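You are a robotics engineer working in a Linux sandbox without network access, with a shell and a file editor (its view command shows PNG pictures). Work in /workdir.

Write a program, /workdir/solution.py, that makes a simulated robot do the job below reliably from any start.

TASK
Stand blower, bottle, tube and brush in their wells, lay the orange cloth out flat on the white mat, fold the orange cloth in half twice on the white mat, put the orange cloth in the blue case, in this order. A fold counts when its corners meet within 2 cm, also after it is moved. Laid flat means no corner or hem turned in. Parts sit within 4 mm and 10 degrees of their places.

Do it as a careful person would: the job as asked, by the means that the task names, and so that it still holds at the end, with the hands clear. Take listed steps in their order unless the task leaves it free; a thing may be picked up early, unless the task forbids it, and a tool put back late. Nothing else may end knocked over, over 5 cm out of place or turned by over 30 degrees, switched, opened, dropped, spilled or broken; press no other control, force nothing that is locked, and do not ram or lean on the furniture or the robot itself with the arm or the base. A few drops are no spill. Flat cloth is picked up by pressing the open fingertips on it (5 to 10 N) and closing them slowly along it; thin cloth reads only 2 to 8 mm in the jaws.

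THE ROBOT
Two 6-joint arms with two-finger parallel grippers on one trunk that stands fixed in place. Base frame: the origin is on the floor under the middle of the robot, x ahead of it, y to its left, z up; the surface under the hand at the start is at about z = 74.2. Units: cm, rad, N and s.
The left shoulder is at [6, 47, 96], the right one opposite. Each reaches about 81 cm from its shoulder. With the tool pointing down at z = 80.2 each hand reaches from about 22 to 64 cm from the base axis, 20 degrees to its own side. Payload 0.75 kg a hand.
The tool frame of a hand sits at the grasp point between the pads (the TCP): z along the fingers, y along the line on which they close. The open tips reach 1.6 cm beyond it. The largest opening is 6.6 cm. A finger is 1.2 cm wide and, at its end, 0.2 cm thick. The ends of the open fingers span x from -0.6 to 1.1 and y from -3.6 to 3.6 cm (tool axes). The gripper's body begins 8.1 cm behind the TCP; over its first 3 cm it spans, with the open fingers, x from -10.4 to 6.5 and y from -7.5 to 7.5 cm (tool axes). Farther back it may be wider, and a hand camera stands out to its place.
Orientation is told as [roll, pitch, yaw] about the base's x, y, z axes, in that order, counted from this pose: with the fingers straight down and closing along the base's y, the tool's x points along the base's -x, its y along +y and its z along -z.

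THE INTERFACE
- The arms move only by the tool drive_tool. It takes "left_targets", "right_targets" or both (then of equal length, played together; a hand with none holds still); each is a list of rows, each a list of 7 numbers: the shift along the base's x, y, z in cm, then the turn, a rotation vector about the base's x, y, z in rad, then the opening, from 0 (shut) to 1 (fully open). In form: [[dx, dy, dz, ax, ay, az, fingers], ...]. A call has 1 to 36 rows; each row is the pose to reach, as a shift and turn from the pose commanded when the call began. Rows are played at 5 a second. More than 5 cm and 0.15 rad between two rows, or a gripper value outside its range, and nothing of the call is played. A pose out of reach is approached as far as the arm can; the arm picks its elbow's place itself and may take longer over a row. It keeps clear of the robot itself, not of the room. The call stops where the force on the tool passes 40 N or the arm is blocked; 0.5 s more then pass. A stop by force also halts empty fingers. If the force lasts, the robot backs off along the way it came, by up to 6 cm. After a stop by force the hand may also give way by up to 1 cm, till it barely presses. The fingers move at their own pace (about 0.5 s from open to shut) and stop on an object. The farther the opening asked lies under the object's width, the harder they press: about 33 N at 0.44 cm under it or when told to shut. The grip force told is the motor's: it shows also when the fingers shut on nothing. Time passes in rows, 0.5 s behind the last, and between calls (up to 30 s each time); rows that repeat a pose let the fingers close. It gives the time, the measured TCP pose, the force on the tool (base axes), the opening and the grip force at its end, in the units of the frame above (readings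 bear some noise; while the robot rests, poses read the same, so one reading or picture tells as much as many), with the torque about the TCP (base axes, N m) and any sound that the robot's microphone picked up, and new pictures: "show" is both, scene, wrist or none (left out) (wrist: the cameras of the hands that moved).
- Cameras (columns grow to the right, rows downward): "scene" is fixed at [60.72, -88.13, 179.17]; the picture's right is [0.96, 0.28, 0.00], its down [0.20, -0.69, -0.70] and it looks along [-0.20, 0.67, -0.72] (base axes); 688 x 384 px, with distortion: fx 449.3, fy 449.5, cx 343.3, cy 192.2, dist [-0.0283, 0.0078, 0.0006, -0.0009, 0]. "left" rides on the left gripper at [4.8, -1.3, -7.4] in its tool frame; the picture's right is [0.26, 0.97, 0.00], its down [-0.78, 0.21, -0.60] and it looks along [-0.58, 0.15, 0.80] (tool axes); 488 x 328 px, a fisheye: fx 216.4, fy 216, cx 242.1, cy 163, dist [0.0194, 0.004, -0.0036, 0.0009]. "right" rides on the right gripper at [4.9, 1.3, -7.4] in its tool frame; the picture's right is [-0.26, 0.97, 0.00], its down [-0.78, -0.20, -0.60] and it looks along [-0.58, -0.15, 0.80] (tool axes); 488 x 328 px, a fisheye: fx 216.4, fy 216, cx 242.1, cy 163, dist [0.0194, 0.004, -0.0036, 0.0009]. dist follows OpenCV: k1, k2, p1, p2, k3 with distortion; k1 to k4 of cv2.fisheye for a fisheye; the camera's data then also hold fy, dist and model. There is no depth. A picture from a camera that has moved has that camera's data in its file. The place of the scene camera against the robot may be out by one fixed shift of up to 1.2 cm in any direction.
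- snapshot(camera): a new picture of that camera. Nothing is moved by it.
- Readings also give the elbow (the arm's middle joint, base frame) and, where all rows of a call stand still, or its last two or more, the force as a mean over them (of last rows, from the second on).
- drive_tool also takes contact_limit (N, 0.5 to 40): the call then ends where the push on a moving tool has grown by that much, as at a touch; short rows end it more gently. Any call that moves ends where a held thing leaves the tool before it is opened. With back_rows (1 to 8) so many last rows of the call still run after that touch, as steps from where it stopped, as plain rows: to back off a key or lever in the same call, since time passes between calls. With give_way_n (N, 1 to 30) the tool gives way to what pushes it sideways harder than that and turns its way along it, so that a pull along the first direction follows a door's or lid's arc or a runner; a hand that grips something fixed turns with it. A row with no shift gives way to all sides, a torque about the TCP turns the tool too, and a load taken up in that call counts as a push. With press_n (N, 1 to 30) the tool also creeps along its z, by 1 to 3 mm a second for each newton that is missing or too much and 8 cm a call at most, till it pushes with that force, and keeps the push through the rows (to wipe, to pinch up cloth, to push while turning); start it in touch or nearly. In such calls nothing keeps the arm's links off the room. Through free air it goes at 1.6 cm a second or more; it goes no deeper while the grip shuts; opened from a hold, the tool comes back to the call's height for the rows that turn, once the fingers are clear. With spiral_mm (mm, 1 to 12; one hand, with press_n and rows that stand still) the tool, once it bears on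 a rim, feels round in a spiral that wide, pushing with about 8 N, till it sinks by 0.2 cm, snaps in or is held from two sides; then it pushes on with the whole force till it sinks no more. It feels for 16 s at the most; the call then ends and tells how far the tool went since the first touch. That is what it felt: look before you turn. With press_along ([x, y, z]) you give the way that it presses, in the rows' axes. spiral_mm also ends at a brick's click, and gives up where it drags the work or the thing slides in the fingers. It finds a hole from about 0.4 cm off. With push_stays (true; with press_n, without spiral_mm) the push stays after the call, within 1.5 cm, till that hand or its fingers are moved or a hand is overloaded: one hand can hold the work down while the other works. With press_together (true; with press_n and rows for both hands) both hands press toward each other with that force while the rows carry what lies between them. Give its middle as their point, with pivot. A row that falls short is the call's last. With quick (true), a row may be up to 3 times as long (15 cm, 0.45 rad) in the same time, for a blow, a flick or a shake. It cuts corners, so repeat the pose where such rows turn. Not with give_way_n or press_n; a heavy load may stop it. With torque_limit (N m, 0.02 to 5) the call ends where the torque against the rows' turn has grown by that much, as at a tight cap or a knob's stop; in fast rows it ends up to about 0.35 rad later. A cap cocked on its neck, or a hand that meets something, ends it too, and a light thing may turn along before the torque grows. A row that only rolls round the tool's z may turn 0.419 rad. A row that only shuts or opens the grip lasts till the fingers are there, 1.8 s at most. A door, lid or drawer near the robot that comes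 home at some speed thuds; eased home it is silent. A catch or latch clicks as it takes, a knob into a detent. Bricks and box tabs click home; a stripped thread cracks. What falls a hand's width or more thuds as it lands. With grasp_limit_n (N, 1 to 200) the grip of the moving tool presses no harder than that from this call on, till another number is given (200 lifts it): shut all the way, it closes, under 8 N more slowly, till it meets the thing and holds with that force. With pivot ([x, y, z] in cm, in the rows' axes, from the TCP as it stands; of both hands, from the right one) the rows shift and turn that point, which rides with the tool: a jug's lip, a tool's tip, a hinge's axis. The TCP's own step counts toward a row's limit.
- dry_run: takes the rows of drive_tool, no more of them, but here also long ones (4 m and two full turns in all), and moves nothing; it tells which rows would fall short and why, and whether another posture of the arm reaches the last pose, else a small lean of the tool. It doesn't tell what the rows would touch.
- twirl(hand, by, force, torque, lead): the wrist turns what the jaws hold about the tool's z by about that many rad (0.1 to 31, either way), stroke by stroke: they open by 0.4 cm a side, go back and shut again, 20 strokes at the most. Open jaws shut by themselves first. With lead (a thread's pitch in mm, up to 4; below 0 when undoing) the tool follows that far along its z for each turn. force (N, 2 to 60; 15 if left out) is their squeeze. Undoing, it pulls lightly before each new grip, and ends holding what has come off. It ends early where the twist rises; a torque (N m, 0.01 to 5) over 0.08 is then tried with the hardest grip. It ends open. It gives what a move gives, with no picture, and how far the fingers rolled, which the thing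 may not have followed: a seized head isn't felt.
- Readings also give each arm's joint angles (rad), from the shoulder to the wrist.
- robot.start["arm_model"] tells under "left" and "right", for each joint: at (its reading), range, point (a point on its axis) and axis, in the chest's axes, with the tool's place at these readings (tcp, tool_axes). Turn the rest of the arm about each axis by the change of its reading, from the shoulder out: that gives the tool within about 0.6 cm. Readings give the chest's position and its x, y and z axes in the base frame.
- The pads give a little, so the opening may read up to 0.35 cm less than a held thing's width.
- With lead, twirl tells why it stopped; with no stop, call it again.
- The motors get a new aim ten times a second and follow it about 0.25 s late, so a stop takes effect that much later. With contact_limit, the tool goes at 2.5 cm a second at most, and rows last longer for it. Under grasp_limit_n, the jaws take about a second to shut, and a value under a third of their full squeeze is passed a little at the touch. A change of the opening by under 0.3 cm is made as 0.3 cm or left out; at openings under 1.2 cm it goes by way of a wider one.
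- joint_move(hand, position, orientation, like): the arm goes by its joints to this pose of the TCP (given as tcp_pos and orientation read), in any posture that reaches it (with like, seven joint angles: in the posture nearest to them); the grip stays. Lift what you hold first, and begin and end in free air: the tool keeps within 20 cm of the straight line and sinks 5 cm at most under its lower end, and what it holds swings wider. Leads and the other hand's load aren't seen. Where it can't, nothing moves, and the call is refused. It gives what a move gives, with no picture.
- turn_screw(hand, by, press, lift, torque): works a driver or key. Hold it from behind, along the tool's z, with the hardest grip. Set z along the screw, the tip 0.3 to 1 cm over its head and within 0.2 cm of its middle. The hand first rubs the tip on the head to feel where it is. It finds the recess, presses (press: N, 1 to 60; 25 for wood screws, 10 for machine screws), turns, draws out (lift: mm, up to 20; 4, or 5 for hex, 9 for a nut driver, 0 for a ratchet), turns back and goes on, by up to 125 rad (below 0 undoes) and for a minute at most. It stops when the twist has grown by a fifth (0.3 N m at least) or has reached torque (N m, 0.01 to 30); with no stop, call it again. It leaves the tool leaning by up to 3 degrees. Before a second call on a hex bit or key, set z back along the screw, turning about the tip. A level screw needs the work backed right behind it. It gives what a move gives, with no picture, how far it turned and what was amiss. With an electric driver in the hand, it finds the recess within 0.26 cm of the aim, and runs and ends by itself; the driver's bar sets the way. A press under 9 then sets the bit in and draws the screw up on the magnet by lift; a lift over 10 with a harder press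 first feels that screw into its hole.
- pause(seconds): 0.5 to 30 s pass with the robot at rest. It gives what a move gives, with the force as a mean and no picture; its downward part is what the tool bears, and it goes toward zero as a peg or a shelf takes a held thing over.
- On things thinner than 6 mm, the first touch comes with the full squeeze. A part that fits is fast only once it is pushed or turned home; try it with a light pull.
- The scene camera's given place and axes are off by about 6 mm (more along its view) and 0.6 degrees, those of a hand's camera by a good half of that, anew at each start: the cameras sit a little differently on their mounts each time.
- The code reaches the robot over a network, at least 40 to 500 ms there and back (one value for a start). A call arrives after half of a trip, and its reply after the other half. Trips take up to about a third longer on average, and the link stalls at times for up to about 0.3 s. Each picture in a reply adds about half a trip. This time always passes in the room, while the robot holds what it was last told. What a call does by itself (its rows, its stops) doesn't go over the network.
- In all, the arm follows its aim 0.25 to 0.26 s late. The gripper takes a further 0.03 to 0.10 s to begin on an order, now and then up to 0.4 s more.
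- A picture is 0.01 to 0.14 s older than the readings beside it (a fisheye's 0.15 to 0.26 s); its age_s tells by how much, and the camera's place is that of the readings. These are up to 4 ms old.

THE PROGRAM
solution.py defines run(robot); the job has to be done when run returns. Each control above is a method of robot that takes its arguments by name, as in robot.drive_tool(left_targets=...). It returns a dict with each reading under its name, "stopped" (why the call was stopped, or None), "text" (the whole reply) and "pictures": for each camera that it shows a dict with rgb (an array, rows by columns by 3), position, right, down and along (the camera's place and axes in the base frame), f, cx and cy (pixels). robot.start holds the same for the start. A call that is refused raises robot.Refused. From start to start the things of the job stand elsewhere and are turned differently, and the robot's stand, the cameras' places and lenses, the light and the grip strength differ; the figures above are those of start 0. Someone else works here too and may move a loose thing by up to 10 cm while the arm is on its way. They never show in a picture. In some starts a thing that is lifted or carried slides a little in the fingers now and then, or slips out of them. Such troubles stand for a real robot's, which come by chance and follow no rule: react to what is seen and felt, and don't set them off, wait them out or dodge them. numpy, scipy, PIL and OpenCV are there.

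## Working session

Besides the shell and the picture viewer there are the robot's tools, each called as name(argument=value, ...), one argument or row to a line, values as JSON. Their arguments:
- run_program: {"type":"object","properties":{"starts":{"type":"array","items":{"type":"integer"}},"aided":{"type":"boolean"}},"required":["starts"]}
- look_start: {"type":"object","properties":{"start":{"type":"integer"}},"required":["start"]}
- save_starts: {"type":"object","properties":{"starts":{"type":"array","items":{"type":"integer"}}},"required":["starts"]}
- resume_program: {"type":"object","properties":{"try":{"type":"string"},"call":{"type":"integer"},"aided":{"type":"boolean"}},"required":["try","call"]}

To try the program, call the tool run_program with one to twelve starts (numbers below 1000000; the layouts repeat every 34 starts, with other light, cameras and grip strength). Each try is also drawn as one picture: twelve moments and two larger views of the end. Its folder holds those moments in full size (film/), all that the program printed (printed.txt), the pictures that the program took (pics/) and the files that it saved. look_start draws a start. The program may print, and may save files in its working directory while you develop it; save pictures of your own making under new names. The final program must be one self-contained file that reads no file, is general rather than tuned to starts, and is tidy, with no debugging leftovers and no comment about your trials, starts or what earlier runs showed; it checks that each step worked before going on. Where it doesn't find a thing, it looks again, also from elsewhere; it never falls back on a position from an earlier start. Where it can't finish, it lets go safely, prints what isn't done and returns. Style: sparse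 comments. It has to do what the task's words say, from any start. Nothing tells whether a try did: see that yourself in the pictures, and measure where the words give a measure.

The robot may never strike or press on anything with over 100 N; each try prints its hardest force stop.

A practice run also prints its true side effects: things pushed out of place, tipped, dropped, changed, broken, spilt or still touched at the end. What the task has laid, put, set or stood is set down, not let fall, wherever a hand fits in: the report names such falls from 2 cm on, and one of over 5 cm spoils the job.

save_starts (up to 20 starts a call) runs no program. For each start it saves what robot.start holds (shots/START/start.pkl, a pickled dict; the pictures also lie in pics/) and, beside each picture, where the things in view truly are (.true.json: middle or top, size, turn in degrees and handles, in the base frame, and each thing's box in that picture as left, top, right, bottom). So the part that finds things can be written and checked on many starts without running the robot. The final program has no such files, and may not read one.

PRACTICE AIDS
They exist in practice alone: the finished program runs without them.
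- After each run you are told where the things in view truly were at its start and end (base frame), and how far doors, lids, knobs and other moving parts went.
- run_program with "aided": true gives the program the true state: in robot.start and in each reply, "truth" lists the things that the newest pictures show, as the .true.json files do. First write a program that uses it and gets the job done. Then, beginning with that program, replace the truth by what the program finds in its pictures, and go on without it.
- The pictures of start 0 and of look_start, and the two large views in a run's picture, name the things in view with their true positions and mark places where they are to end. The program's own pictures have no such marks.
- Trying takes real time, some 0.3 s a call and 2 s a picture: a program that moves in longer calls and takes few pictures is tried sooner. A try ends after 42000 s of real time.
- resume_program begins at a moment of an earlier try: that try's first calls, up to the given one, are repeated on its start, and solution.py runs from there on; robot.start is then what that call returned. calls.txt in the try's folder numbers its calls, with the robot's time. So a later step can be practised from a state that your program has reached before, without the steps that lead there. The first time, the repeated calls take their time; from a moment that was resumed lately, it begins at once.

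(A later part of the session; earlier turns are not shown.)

View /workdir/v/a.png

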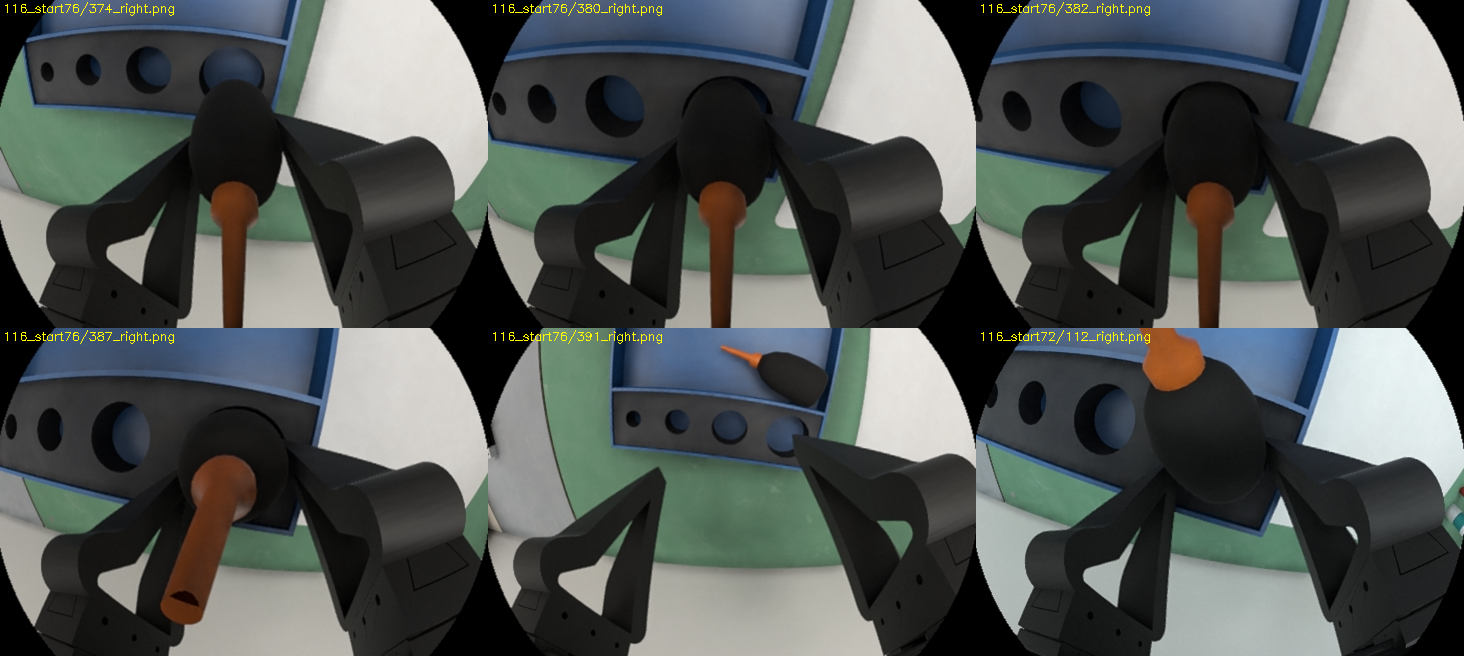

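```bash
cd /workdir && awk '/STEP first_fold/{f=1} f' runs/116_start79/log.txt | cut -c1-230 | head -n 60; grep -n "^STEP\|^SEEN" runs/116_start79/log.txt | cut -c1-60 | tr '\n' ';'; cat both.py | head -30
```

```text
STEP first_fold
  down [-0.16 -0.06 -0.19 74.32 10.3 ] [ 0.08  0.01 -0.51 74.31 10.4 ]
  closing None [(0.27, 13.2), (0.27, 13.3)]
  pinched mid [34.23  4.81] 0:(13.2 14.9 0.1) 1:(-13.0 14.5 0.1) 2:(-12.9 -14.9 0.4) 3:(12.7 -14.6 0.7) pairs [26.2  29.4  25.6  29.51 39.61 38.83] [(0.27, 13.8), (0.27, 13.6)] top 75.8
SEEN 8 751.8 area 428 True (0.5, 75.6) 0:0.86*2 1:0.79 2:0.88 3:0.62*0
   shape 1 [14.93 28.86 14.61 29.51] [0.63 0.26 0.06 0.83] 0.55 CALL [443]
   true mid [26.96  8.03] 0:(-0.0 15.0 0.1) 1:(-0.5 14.4 0.2) 2:(-0.1 -14.8 0.8) 3:(0.7 -14.6 0.1) pairs [ 0.79 29.21  1.08 29.61 29.81 29.02] [] top 75.6
STEP second_fold
  down [ 0.38 -0.32 -1.79 74.73  7.  ]
  down [-0.25  0.03 -1.42 74.73  7.4 ]
  closing None [(0.23, 27.8)]
  pinched mid [27.36  7.48] 0:(-0.7 14.9 0.1) 1:(-1.1 14.2 0.2) 2:(0.6 -14.6 0.9) 3:(1.3 -14.4 0.1) pairs [ 0.73 28.96  1.08 29.37 29.54 28.8 ] [(0.23, 28.0)] top 75.8
  pinched  0:(-10.6 17.6 0.1) 1:(-11.0 17.0 0.2) 2:(-9.3 -11.9 0.9) 3:(-8.6 -11.7 0.1) max 29.5 [0.23, 6.59] R (-6.4 -42.9 26.6) L (2.1 -9.6 0.5) top 75.8 [46.6, -19.5]
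  corner [ -9.46 -11.74]
NEAR arms 0.32 second_fold take_edge go move
  in       0:(-10.5 17.6 0.1) 1:(-11.0 17.0 0.2) 2:(-10.0 -11.6 0.6) 3:(-9.1 -11.5 0.1) max 29.2 [0.2, 6.59] R (-4.3 -6.3 2.8) L (1.0 -8.6 5.3) top 80.3 [46.6, -19.5]
  shut     0:(-10.4 17.6 0.1) 1:(-10.8 17.1 0.2) 2:(-9.8 -11.2 3.7) 3:(-9.9 -11.1 2.9) max 29.0 [0.2, 0.23] R (-8.7 -9.3 1.6) L (1.7 -10.1 2.5) top 77.9 [46.6, -19.5]
  held [1.8  1.98] [ 1.23 -0.31 -2.13  1.13  0.2  -2.76]
  hang     0:(-7.2 -16.2 3.3) 1:(-7.8 -16.4 4.2) 2:(-9.0 -17.4 33.4) 3:(-9.1 -17.7 32.7) max 30.2 [0.2, 0.23] R (-7.9 -16.4 31.1) L (2.9 -17.3 30.9) top 107.6 [46.6, -19.5]
  laid     0:(-6.9 -12.3 0.1) 1:(-8.3 -10.1 0.5) 2:(-9.2 4.5 15.9) 3:(-9.3 4.2 15.2) max 23.2 [0.2, 0.23] R (-7.4 5.4 13.5) L (3.3 5.1 13.6) top 90.1 [46.6, -19.5]
  corner [ -7.01 -12.25]
  corner [ -7.14 -11.99]
  corner [ -7.16 -12.07]
  down     0:(-7.1 -12.0 0.1) 1:(-8.4 -9.9 0.5) 2:(-6.6 -11.6 3.6) 3:(-6.7 -11.5 2.8) max 4.0 [0.2, 0.23] R (-5.4 -9.9 1.6) L (5.7 -10.4 1.3) top 77.8 [46.6, -19.5]
  free     0:(-7.1 -12.0 0.1) 1:(-8.3 -9.9 0.5) 2:(-6.8 -12.8 0.9) 3:(-6.6 -12.4 0.1) max 3.3 [0.2, 1.99] R (-5.4 -12.5 8.9) L (5.9 -10.6 0.9) top 76.4 [46.6, -19.5]
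  FOLDED   0:(-7.5 -11.9 0.1) 1:(-8.6 -9.8 0.5) 2:(-7.3 -12.7 0.9) 3:(-7.1 -12.3 0.1) max 3.2 [3.74, 1.99] R (-5.4 -12.5 8.9) L (7.1 -10.6 5.5) top 76.2 [46.6, -19.5]
  case [ 29.46 -28.63  -0.03] 0.6
SEEN 9 842.9 area 234 True (0.27, 76.2) 0:0.00*1 1:0.11*0 2:0.76 3:0.58 4:0.47
   shape 2 [15.93 14.57 15.37 15.86] [1.05 0.6  0.37 0.82] 0.76 CALL [493]
   true mid [29.61 -6.94] 0:(0.1 -0.2 0.1) 1:(-1.0 1.9 0.5) 2:(0.3 -1.0 0.9) 3:(0.5 -0.6 0.1) pairs [2.4  3.2  0.92 0.57 1.15 2.94] [] top 76.2
STEP stow
  down [-0.07  0.03  3.86 74.29  9.1 ]
  closing None [(0.47, 17.9)]
  pinched mid [31.58 -5.97] 0:(0.8 -0.5 1.5) 1:(-1.9 0.0 0.4) 2:(-0.1 1.1 3.0) 3:(1.2 -0.6 1.4) pairs [2.87 3.3  2.72 0.52 2.37 3.31] [(0.47, 17.7)] top 77.2
  pinch    0:(-4.9 -11.2 1.5) 1:(-7.5 -10.7 0.4) 2:(-5.8 -9.6 3.0) 3:(-4.4 -11.3 1.4) max 3.3 [6.59, 0.47] R (-2.1 -8.7 0.3) L (-6.4 33.1 26.7) top 77.2 [46.6, -19.5]
  raised   0:(-6.3 -12.3 0.6) 1:(-8.1 -10.4 0.5) 2:(-6.5 -6.8 7.1) 3:(-5.4 -7.9 4.7) max 8.5 [6.59, 0.43] R (-2.5 -5.6 4.7) L (-6.4 33.1 26.7) top 81.3 [46.6, -19.5]
  beneath 0.83
  back     0:(-6.8 -16.3 0.6) 1:(-8.3 -14.2 0.6) 2:(-6.4 -10.6 2.9) 3:(-5.1 -15.2 0.4) max 6.2 [6.59, 5.3] R (-2.4 -11.3 5.9) L (-6.4 33.1 26.7) top 77.4 [46.6, -19.5]
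LOST Lost('a layer has stayed on the mat') 
  case [ 29.51 -28.61  -0.04] 0.52
SEEN 10 883.5 area 221 True (0.27, 77.4) 0:0.00 1:0.00*0 2:0.18 3:0.55 4:0.48
   shape 2 [15.6  14.32 15.12 15.02] [1.28 1.07 0.65 0.02] 0.85 CALL [518]
   true mid [30.58 -9.34] 0:(-0.2 -2.2 0.6) 1:(-1.7 -0.1 0.6) 2:(0.2 3.5 2.9) 3:(1.5 -1.1 0.4) pairs [2.58 4.68 5.39 2.03 6.16 3.36] [] top 77.4
STEP stow
  down [ 0.01 -0.03  3.36 74.28 10.7 ]
  closing None [(0.39, 28.2)]
  pinched mid [33.31 -8.14] 0:(1.0 -1.6 0.8) 1:(-1.6 -2.0 0.2) 2:(-0.7 3.7 3.1) 3:(1.2 -0.0 2.0) pairs [2.7  6.46 4.3  2.01 6.02 3.88] [(0.39, 27.9)] top 77.4
  pinch    0:(-2.9 -14.5 0.8) 1:(-5.5 -14.9 0.2) 2:(-4.6 -9.2 3.1) 3:(-2.7 -12.9 2.0) max 6.5 [6.59, 0.39] R (-1.7 -11.1 0.2) L (-6.3 33.2 26.5) top 77.4 [46.6, -19.5]
  raised   0:(-4.4 -11.4 4.6) 1:(-5.8 -12.9 1.7) 2:(-6.9 -5.8 5.4) 3:(-3.5 -9.8 5.9) max 8.1 [6.59, 0.39] R (-2.6 -7.8 4.8) L (-6.3 33.2 26.5) top 81.7 [46.6, -19.5]
  beneath 0.12
  case off [ 1.26  0.36 -0.04]
  in       0:(-9.7 -40.4 0.3) 1:(-12.5 -34.4 0.5) 2:(-11.2 -37.3 3.5) 3:(-8.8 -39.2 1.8) max 6.6 [6.59, 0.39] R (-8.5 -37.0 0.7) L (-6.3 33.2 26.5) top 77.9 [46.6, -19.5]
  STOWED   0:(-12.2 -41.5 0.3) 1:(-12.6 -34.0 0.3) 2:(-12.6 -38.4 2.7) 3:(-10.1 -40.6 0.9) max 7.5 [6.59, 2.03] R (-8.5 -40.3 9.0) L (-6.3 33.2 26.5) top 77.4 [46.6, -19.5]
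  case [ 29.45 -28.62  -0.04] 0.55
SEEN 11 930.2 area 222 True (0.25, 77.4) 0:0.10 1:0.69 2:0.64 3:0.67
   shape 2 [14.39 15.3  15.44 14.47] [0.23 0.61 0.8  0.69] 0.47 CALL [546]
   true mid [ 25.36 -33.89] 0:(-0.3 -2.9 0.3) 1:(-0.7 4.6 0.3) 2:(-0.7 0.2 2.7) 3:(1.8 -2.0 0.9) pairs [7.51 5.01 3.79 2.36 3.94 7.08] [] top 77.4
DONE 932.8 [547]
104:SEEN 0 415.2 area 188 False (0.22, 82.2) 0:0.00 1:0.02 2;107:STEP spread_once;112:SEEN 1 456.5 area 340 True (0.42, 77.0) 0:0.30 1:0.01*1 ;115:STEP spread_once;120:SEEN 2 499.2 area 338 True (0.42, 77.2) 0:0.50 1:0.82*2 ;123:STEP spread_once;128:SEEN 3 536.9 area 334 True (0.41, 76.8) 0:0.03 1:0.04 2:;131:STEP spread_once;145:SEEN 4 587.5 area 350 True (0.43, 77.0) 0:0.28 1:0.01 2:;148:STEP spread_once;156:SEEN 5 637.8 area 601 True (0.71, 76.1) 0:0.31 1:0.00 2:;159:STEP spread_once;164:SEEN 6 682.7 area 835 True (0.97, 75.7) 0:0.81*2 1:0.11 ;167:STEP smooth;174:SEEN 7 718.6 area 843 True (0.98, 74.9) 0:0.82*2 1:0.65*;177:STEP first_fold;181:SEEN 8 751.8 area 428 True (0.5, 75.6) 0:0.86*2 1:0.79 2;184:STEP second_fold;204:SEEN 9 842.9 area 234 True (0.27, 76.2) 0:0.00*1 1:0.11*;207:STEP stow;217:SEEN 10 883.5 area 221 True (0.27, 77.4) 0:0.00 1:0.00*0;220:STEP stow;231:SEEN 11 930.2 area 222 True (0.25, 77.4) 0:0.10 1:0.69 2;from lib import *
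import sys
d='runs/'+sys.argv[1] if len(sys.argv)>1 else sorted(glob.glob('runs/*'))[-1]; N=[load(f) for f in sorted(glob.glob(d+'/note??.pkl'))]
parts=[]
if N:
    sheet([draw_note(n,0,316,24,label=str(i)) for i,n in enumerate(N)],'v/c.png',5); parts.append(cv2.imread('v/c.png'))
if os.path.exists(d+'/sheet.png') and len(sys.argv)<3: parts.append(cv2.imread(d+'/sheet.png'))
if parts:
    W=max(p.shape[1] for p in parts)
    cv2.imwrite('v/a.png',np.vstack([cv2.copyMakeBorder(x,0,0,0,W-x.shape[1],0) for x in parts]))
L=open(d+'/log.txt').read(); L=L[max(0,L.find('SEEN 0')):]
if len(sys.argv)<3: print(d); print(''.join(l[:210].rstrip()+'\n' for l in L.splitlines()))
```

```bash
cd /workdir && python3 both.py 116_start79 >/dev/null; python3 -c "
import cv2; print(cv2.imread('v/a.png').shape)"
```

```text
(1581, 1585, 3)
```

View /workdir/v/a.png

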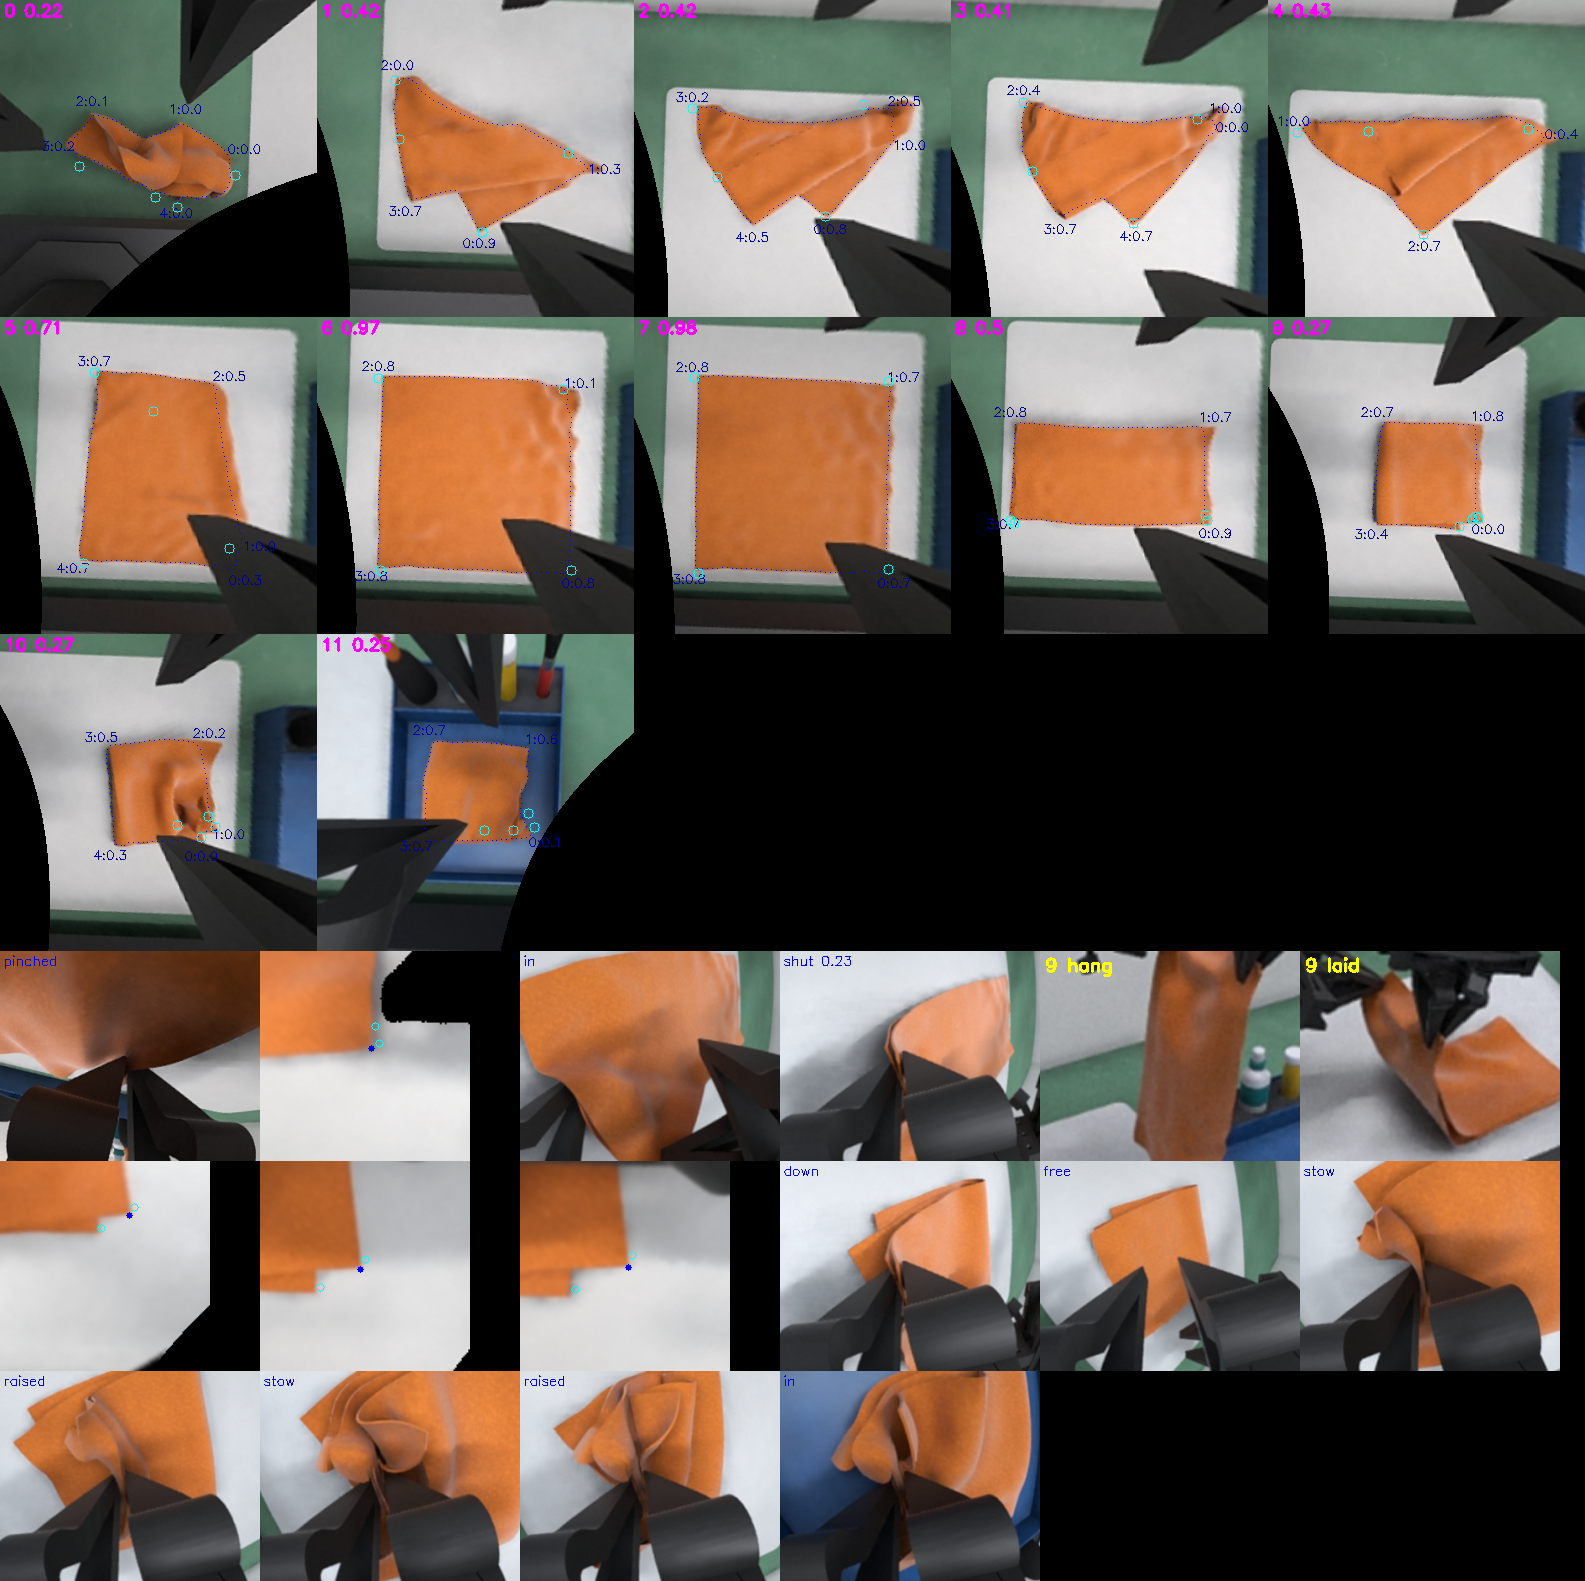

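```bash
cd /workdir && for d in runs/116_*; do echo $d $(stat -c %y $d/solution.py | cut -c12-19) $(stat -c %y $d/log.txt | cut -c12-19) $(tail -n1 $d/calls.txt); done; nproc; for d in runs/116_* runs/072_*; do echo "== $d"; grep "^  over\|^  home\|spiral\|LOST" $d/log.txt | grep -v "cloth\|OutOf\|layer"| awk '{printf "%s | ", $0} /home/{print ""}' | sed 's/  */ /g' | cut -c1-190 | head -n 5; done
```

```text
runs/116_start69 12:38:55 12:53:44 307 543.2 s snapshot
runs/116_start70 12:38:55 12:59:17 374 646.8 s drive_tool
runs/116_start72 12:38:52 12:47:07 195 464.1 s drive_tool
runs/116_start73 12:38:54 12:59:46 408 674.9 s drive_tool
runs/116_start74 12:38:29 13:11:23 453 897.8 s drive_tool
runs/116_start75 12:38:33 13:15:26 514 927.0 s drive_tool
runs/116_start76 12:38:56 12:50:52 366 575.0 s drive_tool
runs/116_start77 12:38:32 12:57:32 368 672.5 s snapshot
runs/116_start79 12:38:32 13:16:55 547 932.8 s drive_tool
runs/116_start86 12:38:32 13:06:15 390 747.9 s snapshot
runs/116_start87 12:38:56 12:53:41 326 532.2 s drive_tool
runs/116_start99 12:38:31 13:19:30 717 1232.4 s drive_tool
2
== runs/116_start69
 over [-0.22 -0.08 0.08] T[0.19 0.01 0.09] 1 [-0.7 -1.3 0.5] | home [ 0. -0.07 0. ] [-2.4 -0.5 4.9] T[ 0.07 -0.07 -0. ] 0 | 
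 over [0.01 0.07 0.39] T[ 0.05 -0.06 -0.02] 1 [1.2 1.1 2.1] | home [ 0.03 -0.02 0.03] [1. 0.4 2.7] T[ 0.06 -0.09 -0. ] 0 | 
 over [-0.11 -0.15 0.22] T[-0.02 -0.03 -0.03] 0 [-3.6 -1.8 0.4] | home [0.17 0.06 0.06] [0.5 0.1 7.2] T[ 0.17 -0.08 0.02] 1 | 
 over [-0.05 0.14 0.3 ] T[ 0.19 0.07 -0.13] 1 [1. 0.1 0.7] | spiral stopped in row 3 (right hand): it sank and bears again, or is held from two sides; the commanded pose is now the measured 
== runs/116_start70
 over [-0.07 -0.05 0.24] T[-0.05 0.22 -0.27] 3 [-5.9 -2.6 0.3] | home [-0.01 0.31 0.14] [-1.1 -1.3 5.1] T[0.08 0.27 0.1 ] 2 | 
 over [-0.11 -0.04 0.18] T[ 0.11 0. -0.01] 1 [-4.1 -0.7 0. ] | home [ 0.06 -0.16 -0.02] [2.3 0.4 7.2] T[ 0.1 -0.04 -0. ] 0 | 
 over [0.14 0.14 0.57] T[-0.02 0.13 -0.07] 1 [1.7 0.7 0.9] | home [-0.01 0.01 0. ] [-0.7 0.1 3.8] T[0.01 0.17 0.02] 0 | 
 over [-0.05 0.12 0.25] T[ 0.09 0.07 -0.08] 0 [-3.6 -1.3 -0.1] | home [ 0.05 -0.01 0.03] [1.3 0.1 2.5] T[ 0.14 0.09 -0. ] 0 | 
== runs/116_start72
 over [ 0. -0.04 0.24] T[ 0.43 0.16 -0.47] 3 [-4.4 -3.1 -0.1] | home [-0.1 0.03 -0. ] [-5.4 -2.5 6.4] T[-1.46 -0.88 0.1 ] 32 | 
LOST the blower is not where it was 178.4 | LOST the blower is not where it was 203.3 | LOST the blower is not where it was 228.3 | LOST the blower is not where it was 253.2 | LOST the blowe
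== runs/116_start73
 over [ 0.04 -0.06 0.29] T[ 0.03 0.07 -0.02] 1 [0.9 0.4 1.1] | home [-0.1 -0.06 0.03] [-2.8 -2.4 1. ] T[0.06 0.02 0.1 ] 0 | 
 over [ 0.04 -0.06 0.11] T[ 0.04 0.03 -0.04] 0 [-6.5 -2.4 0.1] | home [0.04 0.04 0.11] [1.9 0. 1.3] T[0.07 0.07 0.1 ] 0 | 
 over [ 0.03 -0.06 0.26] T[ 0.07 -0.09 0.34] 2 [1.8 0.6 2.3] | spiral None [-0.02 -0.93 -0.79] [2. 1.5 7.6] 318.3 | home [-0.15 -1.09 2.53] [ 0.3 -0.4 7.9] T[ 0.3 -0.15 2.12] 10 | 
 over [0.07 0.16 0.46] T[ 0.16 -0.01 -0.36] 4 [-0.8 0.3 2.6] | spiral None [0.34 1.33 0.22] [-6.9 -0.6 4.6] 336.8 | home [0.31 1.25 2.22] [-6.9 -0.6 4.6] T[0.34 1.35 2.22] 1 | 
 over [-0.2 -0.11 0.08] T[0.17 0.06 0.12] 1 [-1.8 -0.8 0.1] | home [0.16 0.08 0.03] [0.3 0.6 2. ] T[0.27 0.14 0.02] 1 | 
== runs/116_start74
 over [ 0.07 -0.06 0.3 ] T[-0.24 -0.05 0.07] 2 [2.8 1.4 1. ] | home [0.11 0.31 0.07] [-1.8 0.2 4.3] T[0.23 0.2 0.1 ] 2 | 
LOST the bottle is not in the hand 201.0 | over [0.08 0.01 0.44] T[-0. -0.03 0.03] 1 [-3.1 -1.3 0.3] | home [-0.12 0.02 -0. ] [-6.2 -2.3 3.6] T[-0.02 -0.02 -0. ] 0 | 
 over [-0.06 -0.26 0.17] T[0.12 0.02 0.02] 0 [-3.7 -0.9 0.2] | home [0.12 0.16 0.12] [-0.3 0.5 1.3] T[0.15 0.06 0.12] 3 | 
 over [-0.09 0.02 0.29] T[ 0.07 0.05 -0.02] 1 [-1.6 -0.4 1.6] | spiral stopped in row 3 (right hand): it sank and bears again, or is held from two sides; the commanded pose is now the measur
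== runs/116_start75
 over [-0.03 0.02 0.38] T[-0. 0.02 0.09] 1 [1.2 0.9 0.5] | home [-0.58 -0.05 -0.2 ] [-2.9 -2.4 2.6] T[-0.13 0.04 -0. ] 1 | 
 over [0.1 0.04 0.48] T[-0.31 -0.22 0.39] 1 [ 0.7 -0.1 0.4] | home [ 0.03 0.09 -0.03] [4.5 0.3 1.6] T[-0.31 -0.17 0.5 ] 3 | 
 over [-0.06 -0.09 0.26] T[0.11 0.15 0.14] 5 [1.8 0.6 1.4] | spiral None [-0.3 -0.47 -0.98] [ 0.8 -3. 3. ] 314.9 | home [0.44 0.75 2.75] [4. 0.6 6.5] T[0.15 0.37 2.22] 7 | 
 over [-0.08 -0.03 0.34] T[-0.04 0.04 -0.55] 2 [0.7 0.8 1.5] | home [ 0.01 -0.17 0.42] [-2.4 1. 5.3] T[-0.12 -0.1 0.02] 0 | 
 over [0.19 0.01 0.48] T[-0.39 0.07 0.19] 2 [ 0. -0.1 1.5] | home [-0.01 -0.02 -0.18] [1.1 0. 1. ] T[-0.3 0.08 0.1 ] 2 | 
== runs/116_start76
 over [-0.01 -0.1 0.21] T[ 0.15 -0.06 -0.34] 0 [-4.4 -3. -0.1] | home [0.06 0.17 0.34] [-2.3 -1.3 6.1] T[ 0.14 0.04 -0. ] 0 | 
LOST the blower is not where it was 552.4 | 
== runs/116_start77
 over [0.17 0.01 0.78] T[-0.03 -0.05 -0.11] 1 [-0.7 -0.6 0.7] | home [-0.17 -0.17 -0.02] [-3.1 -0.3 1.8] T[-0.15 -0.24 -0. ] 0 | 
 over [-0.03 -0.02 0.23] T[-0.02 -0.04 0.04] 0 [1.6 0.2 1.2] | home [0.17 0.01 0.14] [-0.6 0.9 2.3] T[0.15 0.05 0.2 ] 0 | 
 over [-0.01 0.02 0.35] T[ 0.15 0.01 -0.15] 1 [ 0.4 -0.5 1. ] | home [-0. -0.1 0.16] [-0.6 -0.1 6.7] T[0.14 0.03 0.02] 1 | 
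 over [0.03 0.07 0.32] T[-0.06 0.1 0.05] 1 [-6.8 -0.1 1.3] | home [0.03 0.06 0.14] [ 0.6 -0.4 3. ] T[-0.02 0.18 0.1 ] 1 | 
== runs/116_start79
 over [0.06 0.03 0.27] T[1.05 0.32 0. ] 1 [0.8 0.3 1.6] | home [-0.04 0.04 0.01] [-1.7 -1.4 2.4] T[ 1.01 0.34 -0. ] 1 | 
 over [ 0.04 -0.01 0.38] T[1.27 0.22 0.09] 2 [-4. -2.5 0. ] | home [ 0.03 -0.01 -0.03] [1.2 0.1 0.8] T[1.31 0.21 0.1 ] 2 | 
 over [-0.03 0. 0.36] T[1.42 0.21 0.23] 2 [0.5 0.6 1.1] | home [ 0.07 -0.03 -0.12] [-2.8 -1.3 2.4] T[1.39 0.12 0.02] 2 | 
 over [-0.02 -0.11 0.36] T[1.61 0.22 0.01] 1 [-0.5 -0.2 1.1] | home [ 0.01 -0.1 0.1 ] [-2.1 -1. 8.4] T[ 1.69 0.32 -0. ] 0 | 
== runs/116_start86
 over [0.06 0.01 0.45] T[0.04 0.05 0.02] 0 [-0.3 1.2 0.5] | home [0. 0.02 0.02] [ 0. -0.6 3.4] T[-0. -0.03 -0. ] 0 | 
 over [-0.01 0. 0.32] T[-0. -0.06 0.05] 0 [1.1 0.8 1.1] | home [-0.13 -0.07 0.06] [-1. -1.1 4.2] T[-0.11 -0.16 -0. ] 0 | 
 over [-0.01 0.1 0.37] T[-0.11 -0.13 -0.08] 0 [1.5 0.8 1.5] | home [-0.1 -0.04 -0.01] [-2.7 -1.3 5.3] T[-0.02 -0.03 0.02] 0 | 
LOST the brush is not where it was 369.8 | over [-0.08 -0.04 0.3 ] T[ 0.16 0.21 -0.43] 2 [0.4 0.5 1.5] | home [0.04 0.03 0.39] [-5.3 -2.8 8.5] T[ 0.17 0.17 -0. ] 2 | 
== runs/116_start87
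 over [0.17 0.13 0.58] T[ 0. -0.17 -0.01] 1 [-1.8 -2.4 0.9] | home [ 0.01 -0.02 0.04] [-6.7 -4.3 3.7] T[ 0.07 -0.13 -0. ] 0 | 
 over [-0.05 -0.07 0.34] T[-0.09 -0.14 0.13] 1 [0.8 0. 0.3] | home [-0.1 -0.05 -0.12] [1.4 0.4 3.1] T[-0.14 -0.21 -0. ] 1 | 
 over [-0.01 -0.02 0.29] T[ 0.06 -0.25 0.11] 1 [0.4 0.6 2.2] | home [ 0.09 -0.03 0.08] [0.9 0.1 1.4] T[ 0.05 -0.17 0.02] 1 | 
 over [ 0.07 -0.06 0.41] T[-0.06 -0.02 -0.04] 0 [ 0.7 -0.1 1.4] | home [ 0.03 0.15 -0.01] [ 0.9 -0.4 1.5] T[ 0.01 0.01 -0. ] 0 | 
== runs/116_start99
 over [-0. 0.01 0.55] T[-0.06 -0.03 0.12] 1 [2.4 1.1 1.2] | home [-0.17 -0.06 -0.07] [-0.8 -0.6 2. ] T[-0.27 -0.12 -0. ] 1 | 
 over [0.04 0.02 0.38] T[ 0.02 -0.11 -0.01] 2 [2.7 1. 0.8] | home [-0.02 -0.15 -0.03] [1.2 0.7 1.1] T[-0.05 -0.18 0.1 ] 2 | 
 over [0.09 0.05 0.35] T[-0.08 -0.11 0.14] 1 [2.5 0.9 1.1] | home [-0.07 -0. -0.11] [2.1 0.2 1.3] T[ 0.01 -0.06 0.12] 1 | 
 over [-0.06 0.06 0.23] T[-0.01 0.06 0.34] 6 [-0.7 0.2 1.9] | spiral None [-0.11 -0.9 -0.6 ] [-3.8 -1.7 10.2] 402.9 | home [-0.11 -0.9 1.63] [-3.8 -1.7 10.2] T[-0.07 -0.88 2.1 ] 16 | 
 over [ 0.19 -0.05 0.53] T[0.03 0.1 0.34] 16 [ 0. -0.6 1.1] | spiral stopped in row 3 (right hand): it sank and bears again, or is held from two sides; the commanded pose is now the measured
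== runs/072_start35
 over [0.12 0.03 0.45] T[0.09 0.03 0.02] 1 [1.3 0.1 0.9] | home [-0.03 0.12 -0. ] [-3.2 0.4 4.5] T[ 0.01 0.16 -0. ] 0 | 
 over [-0.04 -0.03 0.31] T[ 0.13 -0.04 0.06] 2 [-1.5 -0.5 1.1] | home [0.04 0.09 0.06] [1.1 0.5 0.6] T[0.09 0.04 0.1 ] 2 | 
 over [ 0.02 -0.11 0.35] T[0.06 0.04 0.04] 1 [0.7 0.5 1.1] | home [0.03 0.04 0.03] [-0.8 0.5 3.8] T[0.18 0.03 0.02] 1 | 
 over [-0.05 -0.1 0.38] T[ 0.07 0.1 -0.01] 2 [2. 0.3 1.8] | home [-0.1 -0.16 0.4 ] [-2.4 -2. 6.9] T[ 0.22 0.21 -0. ] 1 | 
== runs/072_start36
 over [-0.04 -0.04 0.36] T[-0.01 0.11 0.11] 1 [-0.8 -0.9 0.7] | home [ 0.04 -0. 0.02] [1.3 1. 0.9] T[-0.05 0.07 0.1 ] 1 | 
 over [-0.03 -0.05 0.2 ] T[-0.03 0.04 0.07] 0 [-1. -0.1 0.4] | home [ 0. 0.12 -0.1 ] [0.5 0.1 0.7] T[ 0.04 0.09 -0. ] 0 | 
 over [-0.01 -0.02 0.26] T[ 0.01 -0.08 0.04] 0 [0.9 0.3 1.5] | home [0.01 0.02 0.1 ] [ 1.1 -1.1 2.8] T[-0.1 -0.1 0.02] 0 | 
 over [0.03 0.05 0.44] T[0.06 0.04 0.13] 1 [-3.3 -2. 1.1] | home [ 0.04 -0.07 0.09] [1. 1.4 0.8] T[ 0.09 -0.1 0.1 ] 1 | 
== runs/072_start38
 over [0.28 0.15 0.43] T[ 0.07 0.03 -0.06] 2 [-0.6 -0.5 0.6] | home [0.29 0.16 0.06] [-0.8 0.6 4.3] T[ 0.46 0.28 -0. ] 1 | 
 over [ 0.22 -0.07 0.35] T[ 0.19 -0.09 0.12] 1 [-1. -0.8 1.4] | home [-0.22 -0.02 -0.06] [-5.9 -2.2 1.9] T[ 0.11 -0.06 -0. ] 1 | 
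 over [-0.03 -0.08 0.24] T[ 0.42 -0.03 0.05] 1 [ 0.3 -0.4 1.6] | home [0.04 0.03 1.69] [0.5 1. 2.2] T[0.39 0.09 1.22] 3 | 
 over [ 0.14 -0.22 0.45] T[ 0.41 0.02 -0.45] 2 [1.3 0.2 2.3] | spiral stopped in row 3 (right hand): it sank and bears again, or is held from two sides; the commanded pose is now the measure
 over [0.09 0.01 0.82] T[ 0.69 0.23 -0.82] 0 [-4.3 -1.9 9.4] | spiral None [ 1.28 0.47 -1.19] [ 2.7 2.7 10. ] 399.5 | home [ 0.41 -0.11 1.12] [5. 2. 3.] T[ 0.87 -0.16 2.22] 1 | 
== runs/072_start39
 over [-0.04 -0.12 0.19] T[-0.06 0.03 -0.12] 0 [-2.8 -1.4 0.5] | home [0.05 0.15 0.11] [2. 0.4 0.8] T[ 0. 0.01 -0. ] 0 | 
 over [-0.07 0.19 0.2 ] T[-0.03 -0.02 -0.13] 0 [-1.9 -0.8 0.4] | home [-0.09 -0.16 -0.02] [-0.4 0. 3.1] T[-0.1 -0.23 -0. ] 0 | 
 over [ 0.12 -0.12 0.56] T[-0.1 -0.01 0.03] 2 [1. 0.5 0.6] | spiral stopped in row 3 (right hand): it sank and bears again, or is held from two sides; the commanded pose is now the measured 
 over [0.02 0.16 0.35] T[ 0.16 0.11 -0.18] 2 [ 0.1 -0.5 2. ] | spiral None [ 0.18 -0.71 0. ] [3.4 0.7 6.1] 554.3 | home [ 0.27 -0.23 2.38] [3.4 0.7 6.1] T[ 0.08 -0.63 2.2 ] 10 | 
 over [ 0.03 -0.02 0.29] T[ 0.14 0.16 -0.22] 3 [ 0.2 -0.4 1.7] | spiral stopped in row 3 (right hand): it sank and bears again, or is held from two sides; the commanded pose is now the measu
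== runs/072_start40
 over [-0.08 0.03 0.32] T[-0.19 -0.07 0.05] 1 [ 0.2 -0.3 1.6] | home [ 0.09 0.05 -0.11] [-1.6 -0.1 1.7] T[-0.07 -0.04 -0. ] 0 | 
 over [-0.17 -0.02 0.24] T[0.06 0.05 0.13] 1 [-2.7 -1.3 0.2] | spiral None [ 0.64 -0.16 -0.74] [6.9 2.9 7.9] 294.9 | home [ 0.62 -0.15 1.79] [6.9 2.9 7.9] T[ 0.39 -0.27 2.1 ] 5 | 
 over [ 0.07 -0.16 0.49] T[-0.08 0.01 0.38] 3 [1.4 0.4 1.4] | spiral stopped in row 3 (right hand): it sank and bears again, or is held from two sides; the commanded pose is now the measured
 over [0.03 0.08 0.42] T[-0.06 -0.01 -0.03] 1 [1.1 0.1 1.4] | home [-0.06 -0. 0.06] [-0.8 -1. 4.3] T[-0.03 0.07 0.02] 1 | 
 over [ 0.26 -0. 0.39] T[ 0.03 0.22 -0.02] 1 [-3.3 -1.1 0.9] | spiral stopped in row 3 (right hand): it sank and bears again, or is held from two sides; the commanded pose is now the measure
== runs/072_start41
 over [0.05 0.07 0.42] T[-0.05 -0.1 -0.05] 1 [-5.4 -1.2 0.7] | home [-0.14 -0.05 0.06] [-3.6 -1.3 2.8] T[-0.2 -0.12 -0. ] 1 | 
 over [0.05 0.01 0.2 ] T[-0.13 -0.15 0.07] 1 [-1.3 -0.3 0.2] | home [ 0.07 0.07 -0.01] [-0.3 0.8 1.2] T[ 0.02 -0.04 -0. ] 1 | 
 over [-0.29 0.08 0.13] T[ 0.03 0.04 -0.03] 1 [-2.4 -0.4 0.8] | home [ 0.12 -0.1 0.06] [-3.7 0.2 3.6] T[ 0.04 -0.17 0.02] 1 | 
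 over [-0.16 -0.01 0.17] T[-0.11 -0.05 -0. ] 2 [ 2. -0.4 1.3] | home [-0.08 -0.03 -0.03] [-2.8 -0.6 5.3] T[-0.17 -0.06 -0. ] 2 | 
 over mid [ 33.04 -25. ] 0:(0.3 1.2 0.3) 1:(0.0 0.4 0.4) 2:(-0.2 0.1 1.5) 3:(-0.2 -1.7 0.3) pairs [0.86 1.16 2.16 2.94 1.7 2.11] [(0.35, 10.2)] top 83.7 | 
== runs/072_start42
 over [0.12 0.12 0.55] T[-0.15 -0. 0.02] 1 [0. 1. 0.7] | home [0.13 0.04 0.13] [1.6 1.1 0.5] T[-0.03 0.01 0.1 ] 2 | 
 over [-0.09 0.03 0.33] T[-0.07 -0.05 0.14] 1 [-1.7 0.3 0.6] | home [-0. 0.02 -0.08] [1.5 0.4 0.1] T[-0.06 -0.02 0.1 ] 1 | 
 over [-0.19 -0.08 0.34] T[-0. -0.04 0.06] 0 [-2.2 -0.5 1.4] | home [ 0.03 0.2 -0.09] [1.1 0.5 3.6] T[-0.09 0.08 0.02] 1 | 
LOST the brush is not where it was 401.9 | over [-0.07 0.18 0.27] T[-0.06 0.11 -0. ] 1 [ 0.1 -0.2 2. ] | spiral None [ 0.2 1.09 -0.26] [-6.8 -0.8 5.9] 502.5 | home [0.2 1.09 1.97] [-6.8 -0.8
 over [0.26 0.01 0.52] T[-0.17 0.08 0.25] 2 [1. 1.2 1.8] | spiral None [ 0.57 1.07 -0.39] [-7.2 -0.2 7. ] 524.7 | home [0.57 1.07 1.84] [-7.2 -0.2 7. ] T[0.29 1.19 2.2 ] 2 | 
== runs/072_start43
 over [0.03 0.05 0.59] T[-0. -0.07 0.08] 3 [1.8 1.2 0.3] | home [ 0.01 -0.05 -0.04] [-2.7 -1. 3.6] T[ 0.02 -0.02 0.1 ] 2 | 
 over [-0.2 0.12 0.06] T[ 0.01 -0.09 0.01] 0 [-2.1 -0.5 0.7] | home [0.01 0.1 0.03] [-3.7 -1.2 2. ] T[ 0.01 -0.08 -0. ] 1 | 
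 over [-0.06 0.06 0.42] T[-0.02 -0.12 0.07] 2 [ 0.9 -0.3 0.8] | home [ 0.09 -0.07 0.05] [-0.1 0.7 1.6] T[ 0.12 -0.16 0.12] 0 | 
 over [0.17 0.06 0.32] T[-0.03 -0.02 0.15] 2 [-2.3 -0.2 0.8] | spiral None [-0.21 -0.1 -2.5 ] [13.8 7.2 6.2] 539.7 | home [-0.21 -0.1 -0.27] [13.8 7.2 6.2] T[-0.36 -0.27 -0. ] 4 | 
== runs/072_start45
 over [-0.03 -0.13 0.21] T[ 0.02 -0.03 0.06] 1 [-2.2 -1.9 1. ] | home [-0.01 0. -0.09] [-2.5 -1.4 2.4] T[-0.01 -0.07 -0. ] 1 | 
LOST the bottle is not in the hand 173.2 | LOST the bottle is not where it was 254.6 | over [-0.1 0.07 0.35] T[ 0.04 -0.16 0.22] 0 [1.3 0.1 0.1] | home [ 0.02 0.16 -0.05] [0.5 0.4 0.9] T[-0.
 over [0.04 0.09 0.44] T[-0. -0.18 0.06] 0 [ 0.3 -0.1 1.9] | home [ 0.03 0.05 -0.05] [0.5 0. 2.2] T[ 0.03 -0.2 0.02] 1 | 
 over [-0.11 -0.08 0.29] T[ 0.06 -0.02 0.08] 1 [-0.4 0.7 0.1] | home [ 0.12 -0.03 0.12] [-2.2 0.1 6.6] T[ 0.15 -0.1 -0. ] 0 | 
== runs/072_start52
 over [-0.03 -0.08 0.36] T[-0.1 -0.11 0.01] 1 [-4.2 -3.4 0.7] | home [-0.25 -0.3 0.06] [-5.8 -5.1 5.5] T[-0.33 -0.29 -0. ] 0 | 
 over [ 0. -0.02 0.3 ] T[-0.02 -0.07 0.07] 1 [-0.1 0.6 0.8] | home [-0.01 -0.05 -0.02] [0.7 0.1 3.1] T[-0.12 -0.09 -0. ] 0 | 
 over [-0.04 0.02 0.29] T[-0.08 -0.12 0.01] 2 [1.5 1. 1.1] | home [0.07 0.05 0.31] [-5.1 -3.1 7.1] T[-0.02 -0. 0.02] 2 | 
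 over [-0.15 0.18 0.29] T[ 0. 0. -0.02] 1 [-0.7 -0.3 1. ] | home [-0. -0.24 0.28] [-1.4 -2.5 4. ] T[ 0.05 -0.02 -0. ] 1 | 
== runs/072_start53
 over [-0.1 -0.04 0.33] T[-0.24 -0.18 0.34] 3 [-4.7 -2.9 1.7] | home [0.16 0.05 0.05] [0.6 0.3 2.4] T[-0.14 -0.22 0.3 ] 3 | 
 over [ 0.02 -0.01 0.43] T[-0.19 -0.22 0.34] 1 [0.3 0.1 0.6] | home [-0.05 -0.07 -0.15] [-4.1 -1.9 0.8] T[-0.17 -0.33 0.3 ] 1 | 
 over [-0.15 -0.11 0.24] T[-0.13 -0.31 0.46] 1 [-4. -1.3 -0.5] | home [0.09 0.01 0.01] [1.1 0.9 1.8] T[-0.18 -0.32 0.42] 3 | 
 over [0.03 0.02 0.3 ] T[-0.05 -0.23 0.17] 2 [2. 0.2 2. ] | home [-0.03 -0.09 -0.15] [0.8 0.1 3.4] T[-0.12 -0.21 -0. ] 2 | 
== runs/072_start65
 over [-0.13 -0.07 0.08] T[-0.11 -0.14 0.09] 0 [-2.4 -0.3 0.7] | home [-0.01 -0.06 -0.12] [-0.3 0.3 1.2] T[-0.04 -0.01 -0. ] 1 | 
 over [-0.12 -0.15 0.1 ] T[-0.24 -0.13 0.57] 2 [-6.1 -1.6 0.5] | home [0.12 0.09 0.18] [2.1 0.4 0.7] T[-0.26 -0.08 0.8 ] 3 | 
 over [ 0.07 -0.06 0.42] T[-0.19 -0.06 0.08] 2 [ 2.2 -0.4 2.2] | home [-0.08 0.07 -0.11] [ 0.8 -0.7 1.9] T[-0.22 0.08 0.12] 3 | 
 over [ 0.01 -0.12 0.28] T[-0.23 0.1 0.19] 2 [ 2.1 -0.1 1.7] | home [-0.08 0.04 -0.14] [-0.2 0. 2. ] T[-0.32 0.08 -0. ] 2 | 
 over mid [ 33.86 -25.14] 0:(-0.1 0.0 0.3) 1:(-0.1 -1.1 1.5) 2:(0.1 0.7 0.6) 3:(0.1 0.3 0.4) pairs [1.63 2.03 0.45 0.44 0.82 1.81] [(0.31, 32.9)] top 83.4 | 
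```

```bash
cd /workdir && cp -r src src_bak11 && sed -n 1,40p dev.py && grep -n "^def \|^class " dev.py | tr '\n' ' '
```

```text
import pickle, time, os, glob
np.set_printoptions(suppress=True, linewidth=200, precision=2)
def state_of(c):
    d={k:v for k,v in c.__dict__.items() if k not in ('robot','left','right','arms','reading','holder','outline','packed')}; d['npacked']=[i.name for i in c.packed]
    a=[{k:v for k,v in arm.__dict__.items() if k not in ('rig','sightings','finger_edges')} for arm in c.arms]
    return d,a,{k:v for k,v in c.reading.items() if k!='pictures'}
class U(pickle.Unpickler):
    def find_class(self,m,n):
        return globals()[n] if n in globals() and isinstance(globals()[n],type) else super().find_class(m,n)
def plain(o):
    if isinstance(o,dict): return {k:plain(v) for k,v in o.items()}
    if isinstance(o,(list,tuple)): return type(o)(plain(v) for v in o)
    if type(o).__module__==__name__: return {'__cls':type(o).__name__,**plain(o.__dict__)}
    return o
def unplain(o):
    if isinstance(o,dict):
        d={k:unplain(v) for k,v in o.items()}
        if '__cls' in d:
            x=object.__new__(globals()[d.pop('__cls')]); x.__dict__.update(d); return x
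        return d
    if isinstance(o,(list,tuple)): return type(o)(unplain(v) for v in o)
    return o
def dump(o,name): pickle.dump(plain(o),open(name+'.pkl','wb'))
def load(name): return unplain(pickle.load(open(name if name.endswith('.pkl') else name+'.pkl','rb')))
def checkpoint(c,name):
    dump(state_of(c),name); print('CHECKPOINT',name,'t',c.reading['t'],flush=True)
def restore(cls,robot,name):
    d,a,rd=load(name)
    c=object.__new__(cls); c.__dict__.update(d); c.robot=robot
    c.reading={**rd,**(robot.start if robot else {})}
    c.arms=[]
    for x in a:
        arm=object.__new__(Arm); arm.__dict__.update(x); arm.rig=c; arm.sightings=[]; arm.finger_edges=None; c.arms.append(arm)
    c.arms=tuple(c.arms); c.left,c.right=c.arms
    c.packed=[i for i in c.items if i.name in d.get('npacked',[p.name for p in d.get('packed',[])])]; c.holder=c.outline=None; c.cloth_state='x'
    if len(c.packed)==4: c.heap=c.heap[:0]
    return c
def truth(c,name):
5:def state_of(c): 9:class U(pickle.Unpickler): 12:def plain(o): 17:def unplain(o): 25:def dump(o,name): pickle.dump(plain(o),open(name+'.pkl','wb')) 26:def load(name): return unplain(pickle.load(open(name if name.endswith('.pkl') else name+'.pkl','rb'))) 27:def checkpoint(c,name): 29:def restore(cls,robot,name): 40:def truth(c,name): 42:def sheet(ims,name,cols=3,scale=1): 51:def log(*a): 53:def ct(c): 56:class Exp: 72:def pinch(c,goals,width=4.0,force=4,z=MAT_Z,hover=6,rows=6): 86:def held(c,x,z,half,turn,y=0): 89:def run2(c,*ws,**k): return c.trace({a:[w[a] for w in ws] for a in c.arms},**k) 90:def forces(c): return c.reading['left_contact_force'],c.reading['right_contact_force'] 91:def lay(e,near=-15.5): 105:def reach_pinch(c,a,p,yaw): 109:def pinch2(c,goals,force=4,z=MAT_Z,rows=7,keep=1.0): 130:def overview(e,tag=''):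 133:def slope(a): return np.degrees(a.pose[1][2,1]) 134:def press(c,arms,rows,force): 136:def pinch3(c,a,p,cl,w,force=4,bias=0,fix=True,rows=7): 151:def unpinch(c,a,w,force=3): 154:def tr(c,item,foot): 159:def record(cls,robot,body): 188:def overlay(v,it,f,axis=UP,h=None,size=380): 197:def note(c,o): 203:def draw_note(n,k=0,size=420,half=27,o=None,label=''): 215:def snap(c,tag,*arms): 223:def HOOK(*a): pass 224:def zoom(c,tag,p,half=60): 228:def lay_exp(robot,variants,far=1,name='029_start3'): 245:def pairs(c): 248:def seen(c,h=37): 250:def trial(c,arm,point,closing,w,press,rows=6,drift=np.zeros(3),squeeze=200,lift=3,tag='',lean=np.zeros(3),undo=True): 263:def close(c,arm,p,tag,swings=(0,),h=13): 270:def stroke(c,lines,press=2,closing=None,w=0.0,rate=.6): 281:def corners_log(c,tag): 283:def cc(c): 285:def eye(c,arm,p,yaw,dist=9,h=3.5,lean=.75): 288:def edge_trial(c,arm,edge,inward,f,slope,press=5,gap=1.0,lift=7,flip=False,lean=np.zeros(3),squeeze=200): 296:def prows(c,arm,poses,grips,press=None): 303:def finger_pose(point,R,sign,w): 306:def grip_trial(c,arm,kind,edge,inward,flip,idx,f=4,slope=.05,press=5,lift=7,push=3): 329:class Still: 331:def left_end(c): o=cc(c); return at_height([o[[1,2],0].max()+2,o[[1,2],1].max()],MAT_Z),np.array([0,-1,0.]),True,[1,2] 332:def right_hem(c): o=cc(c); return at_height([o[[0,3],0].min(),o[[0,3],1].max()+2],MAT_Z),np.array([1,0,0.]),False,[0,3] 333:def rel(c,tag): 337:def big(c,tag,arm): 339:def snap(c,tag,*arms): 344:def two(c,o,hem=2.0,fold=1.2,lean=.45,flip=0,end=1.0,press=9,back=.5,shift=0,low=2.0): 360:def one(c,o,hem=3.0,shift=0,press=9,top=16,end=-13.5,start=4): 371:def tiny(c,tag,arm,n=8): 373:def stages(c,arm,point,closing,w=6.5,press=9,rows=2,drift=0,marks=(5.5,4.5,3.5,2.5,1.3,0),slope=0,tag=''): 385:def popq(): 389:def gather(c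,arm,g,press,stop,rise,rows=5): 401:def topview(c,arm,p,tag,n=8): 404:def wide(c,tag,arm,n=6): 406:def snap(c,tag,*arms): 412:def side(c,arm,p,tag,yaw=-np.pi/2,n=6,dist=6,h=4): 417:def hands(c,tag,n=6): 421:def top(c,tag,h=37,half=20): 423:def glide(c,routes,grips=None,step=1.5,rest=1,**k): 432:def relu(c,tag,u): 436:def tell(c,tag): 440:def corner_note(c,view,grid,p): 446:def held_truly(c): 
```

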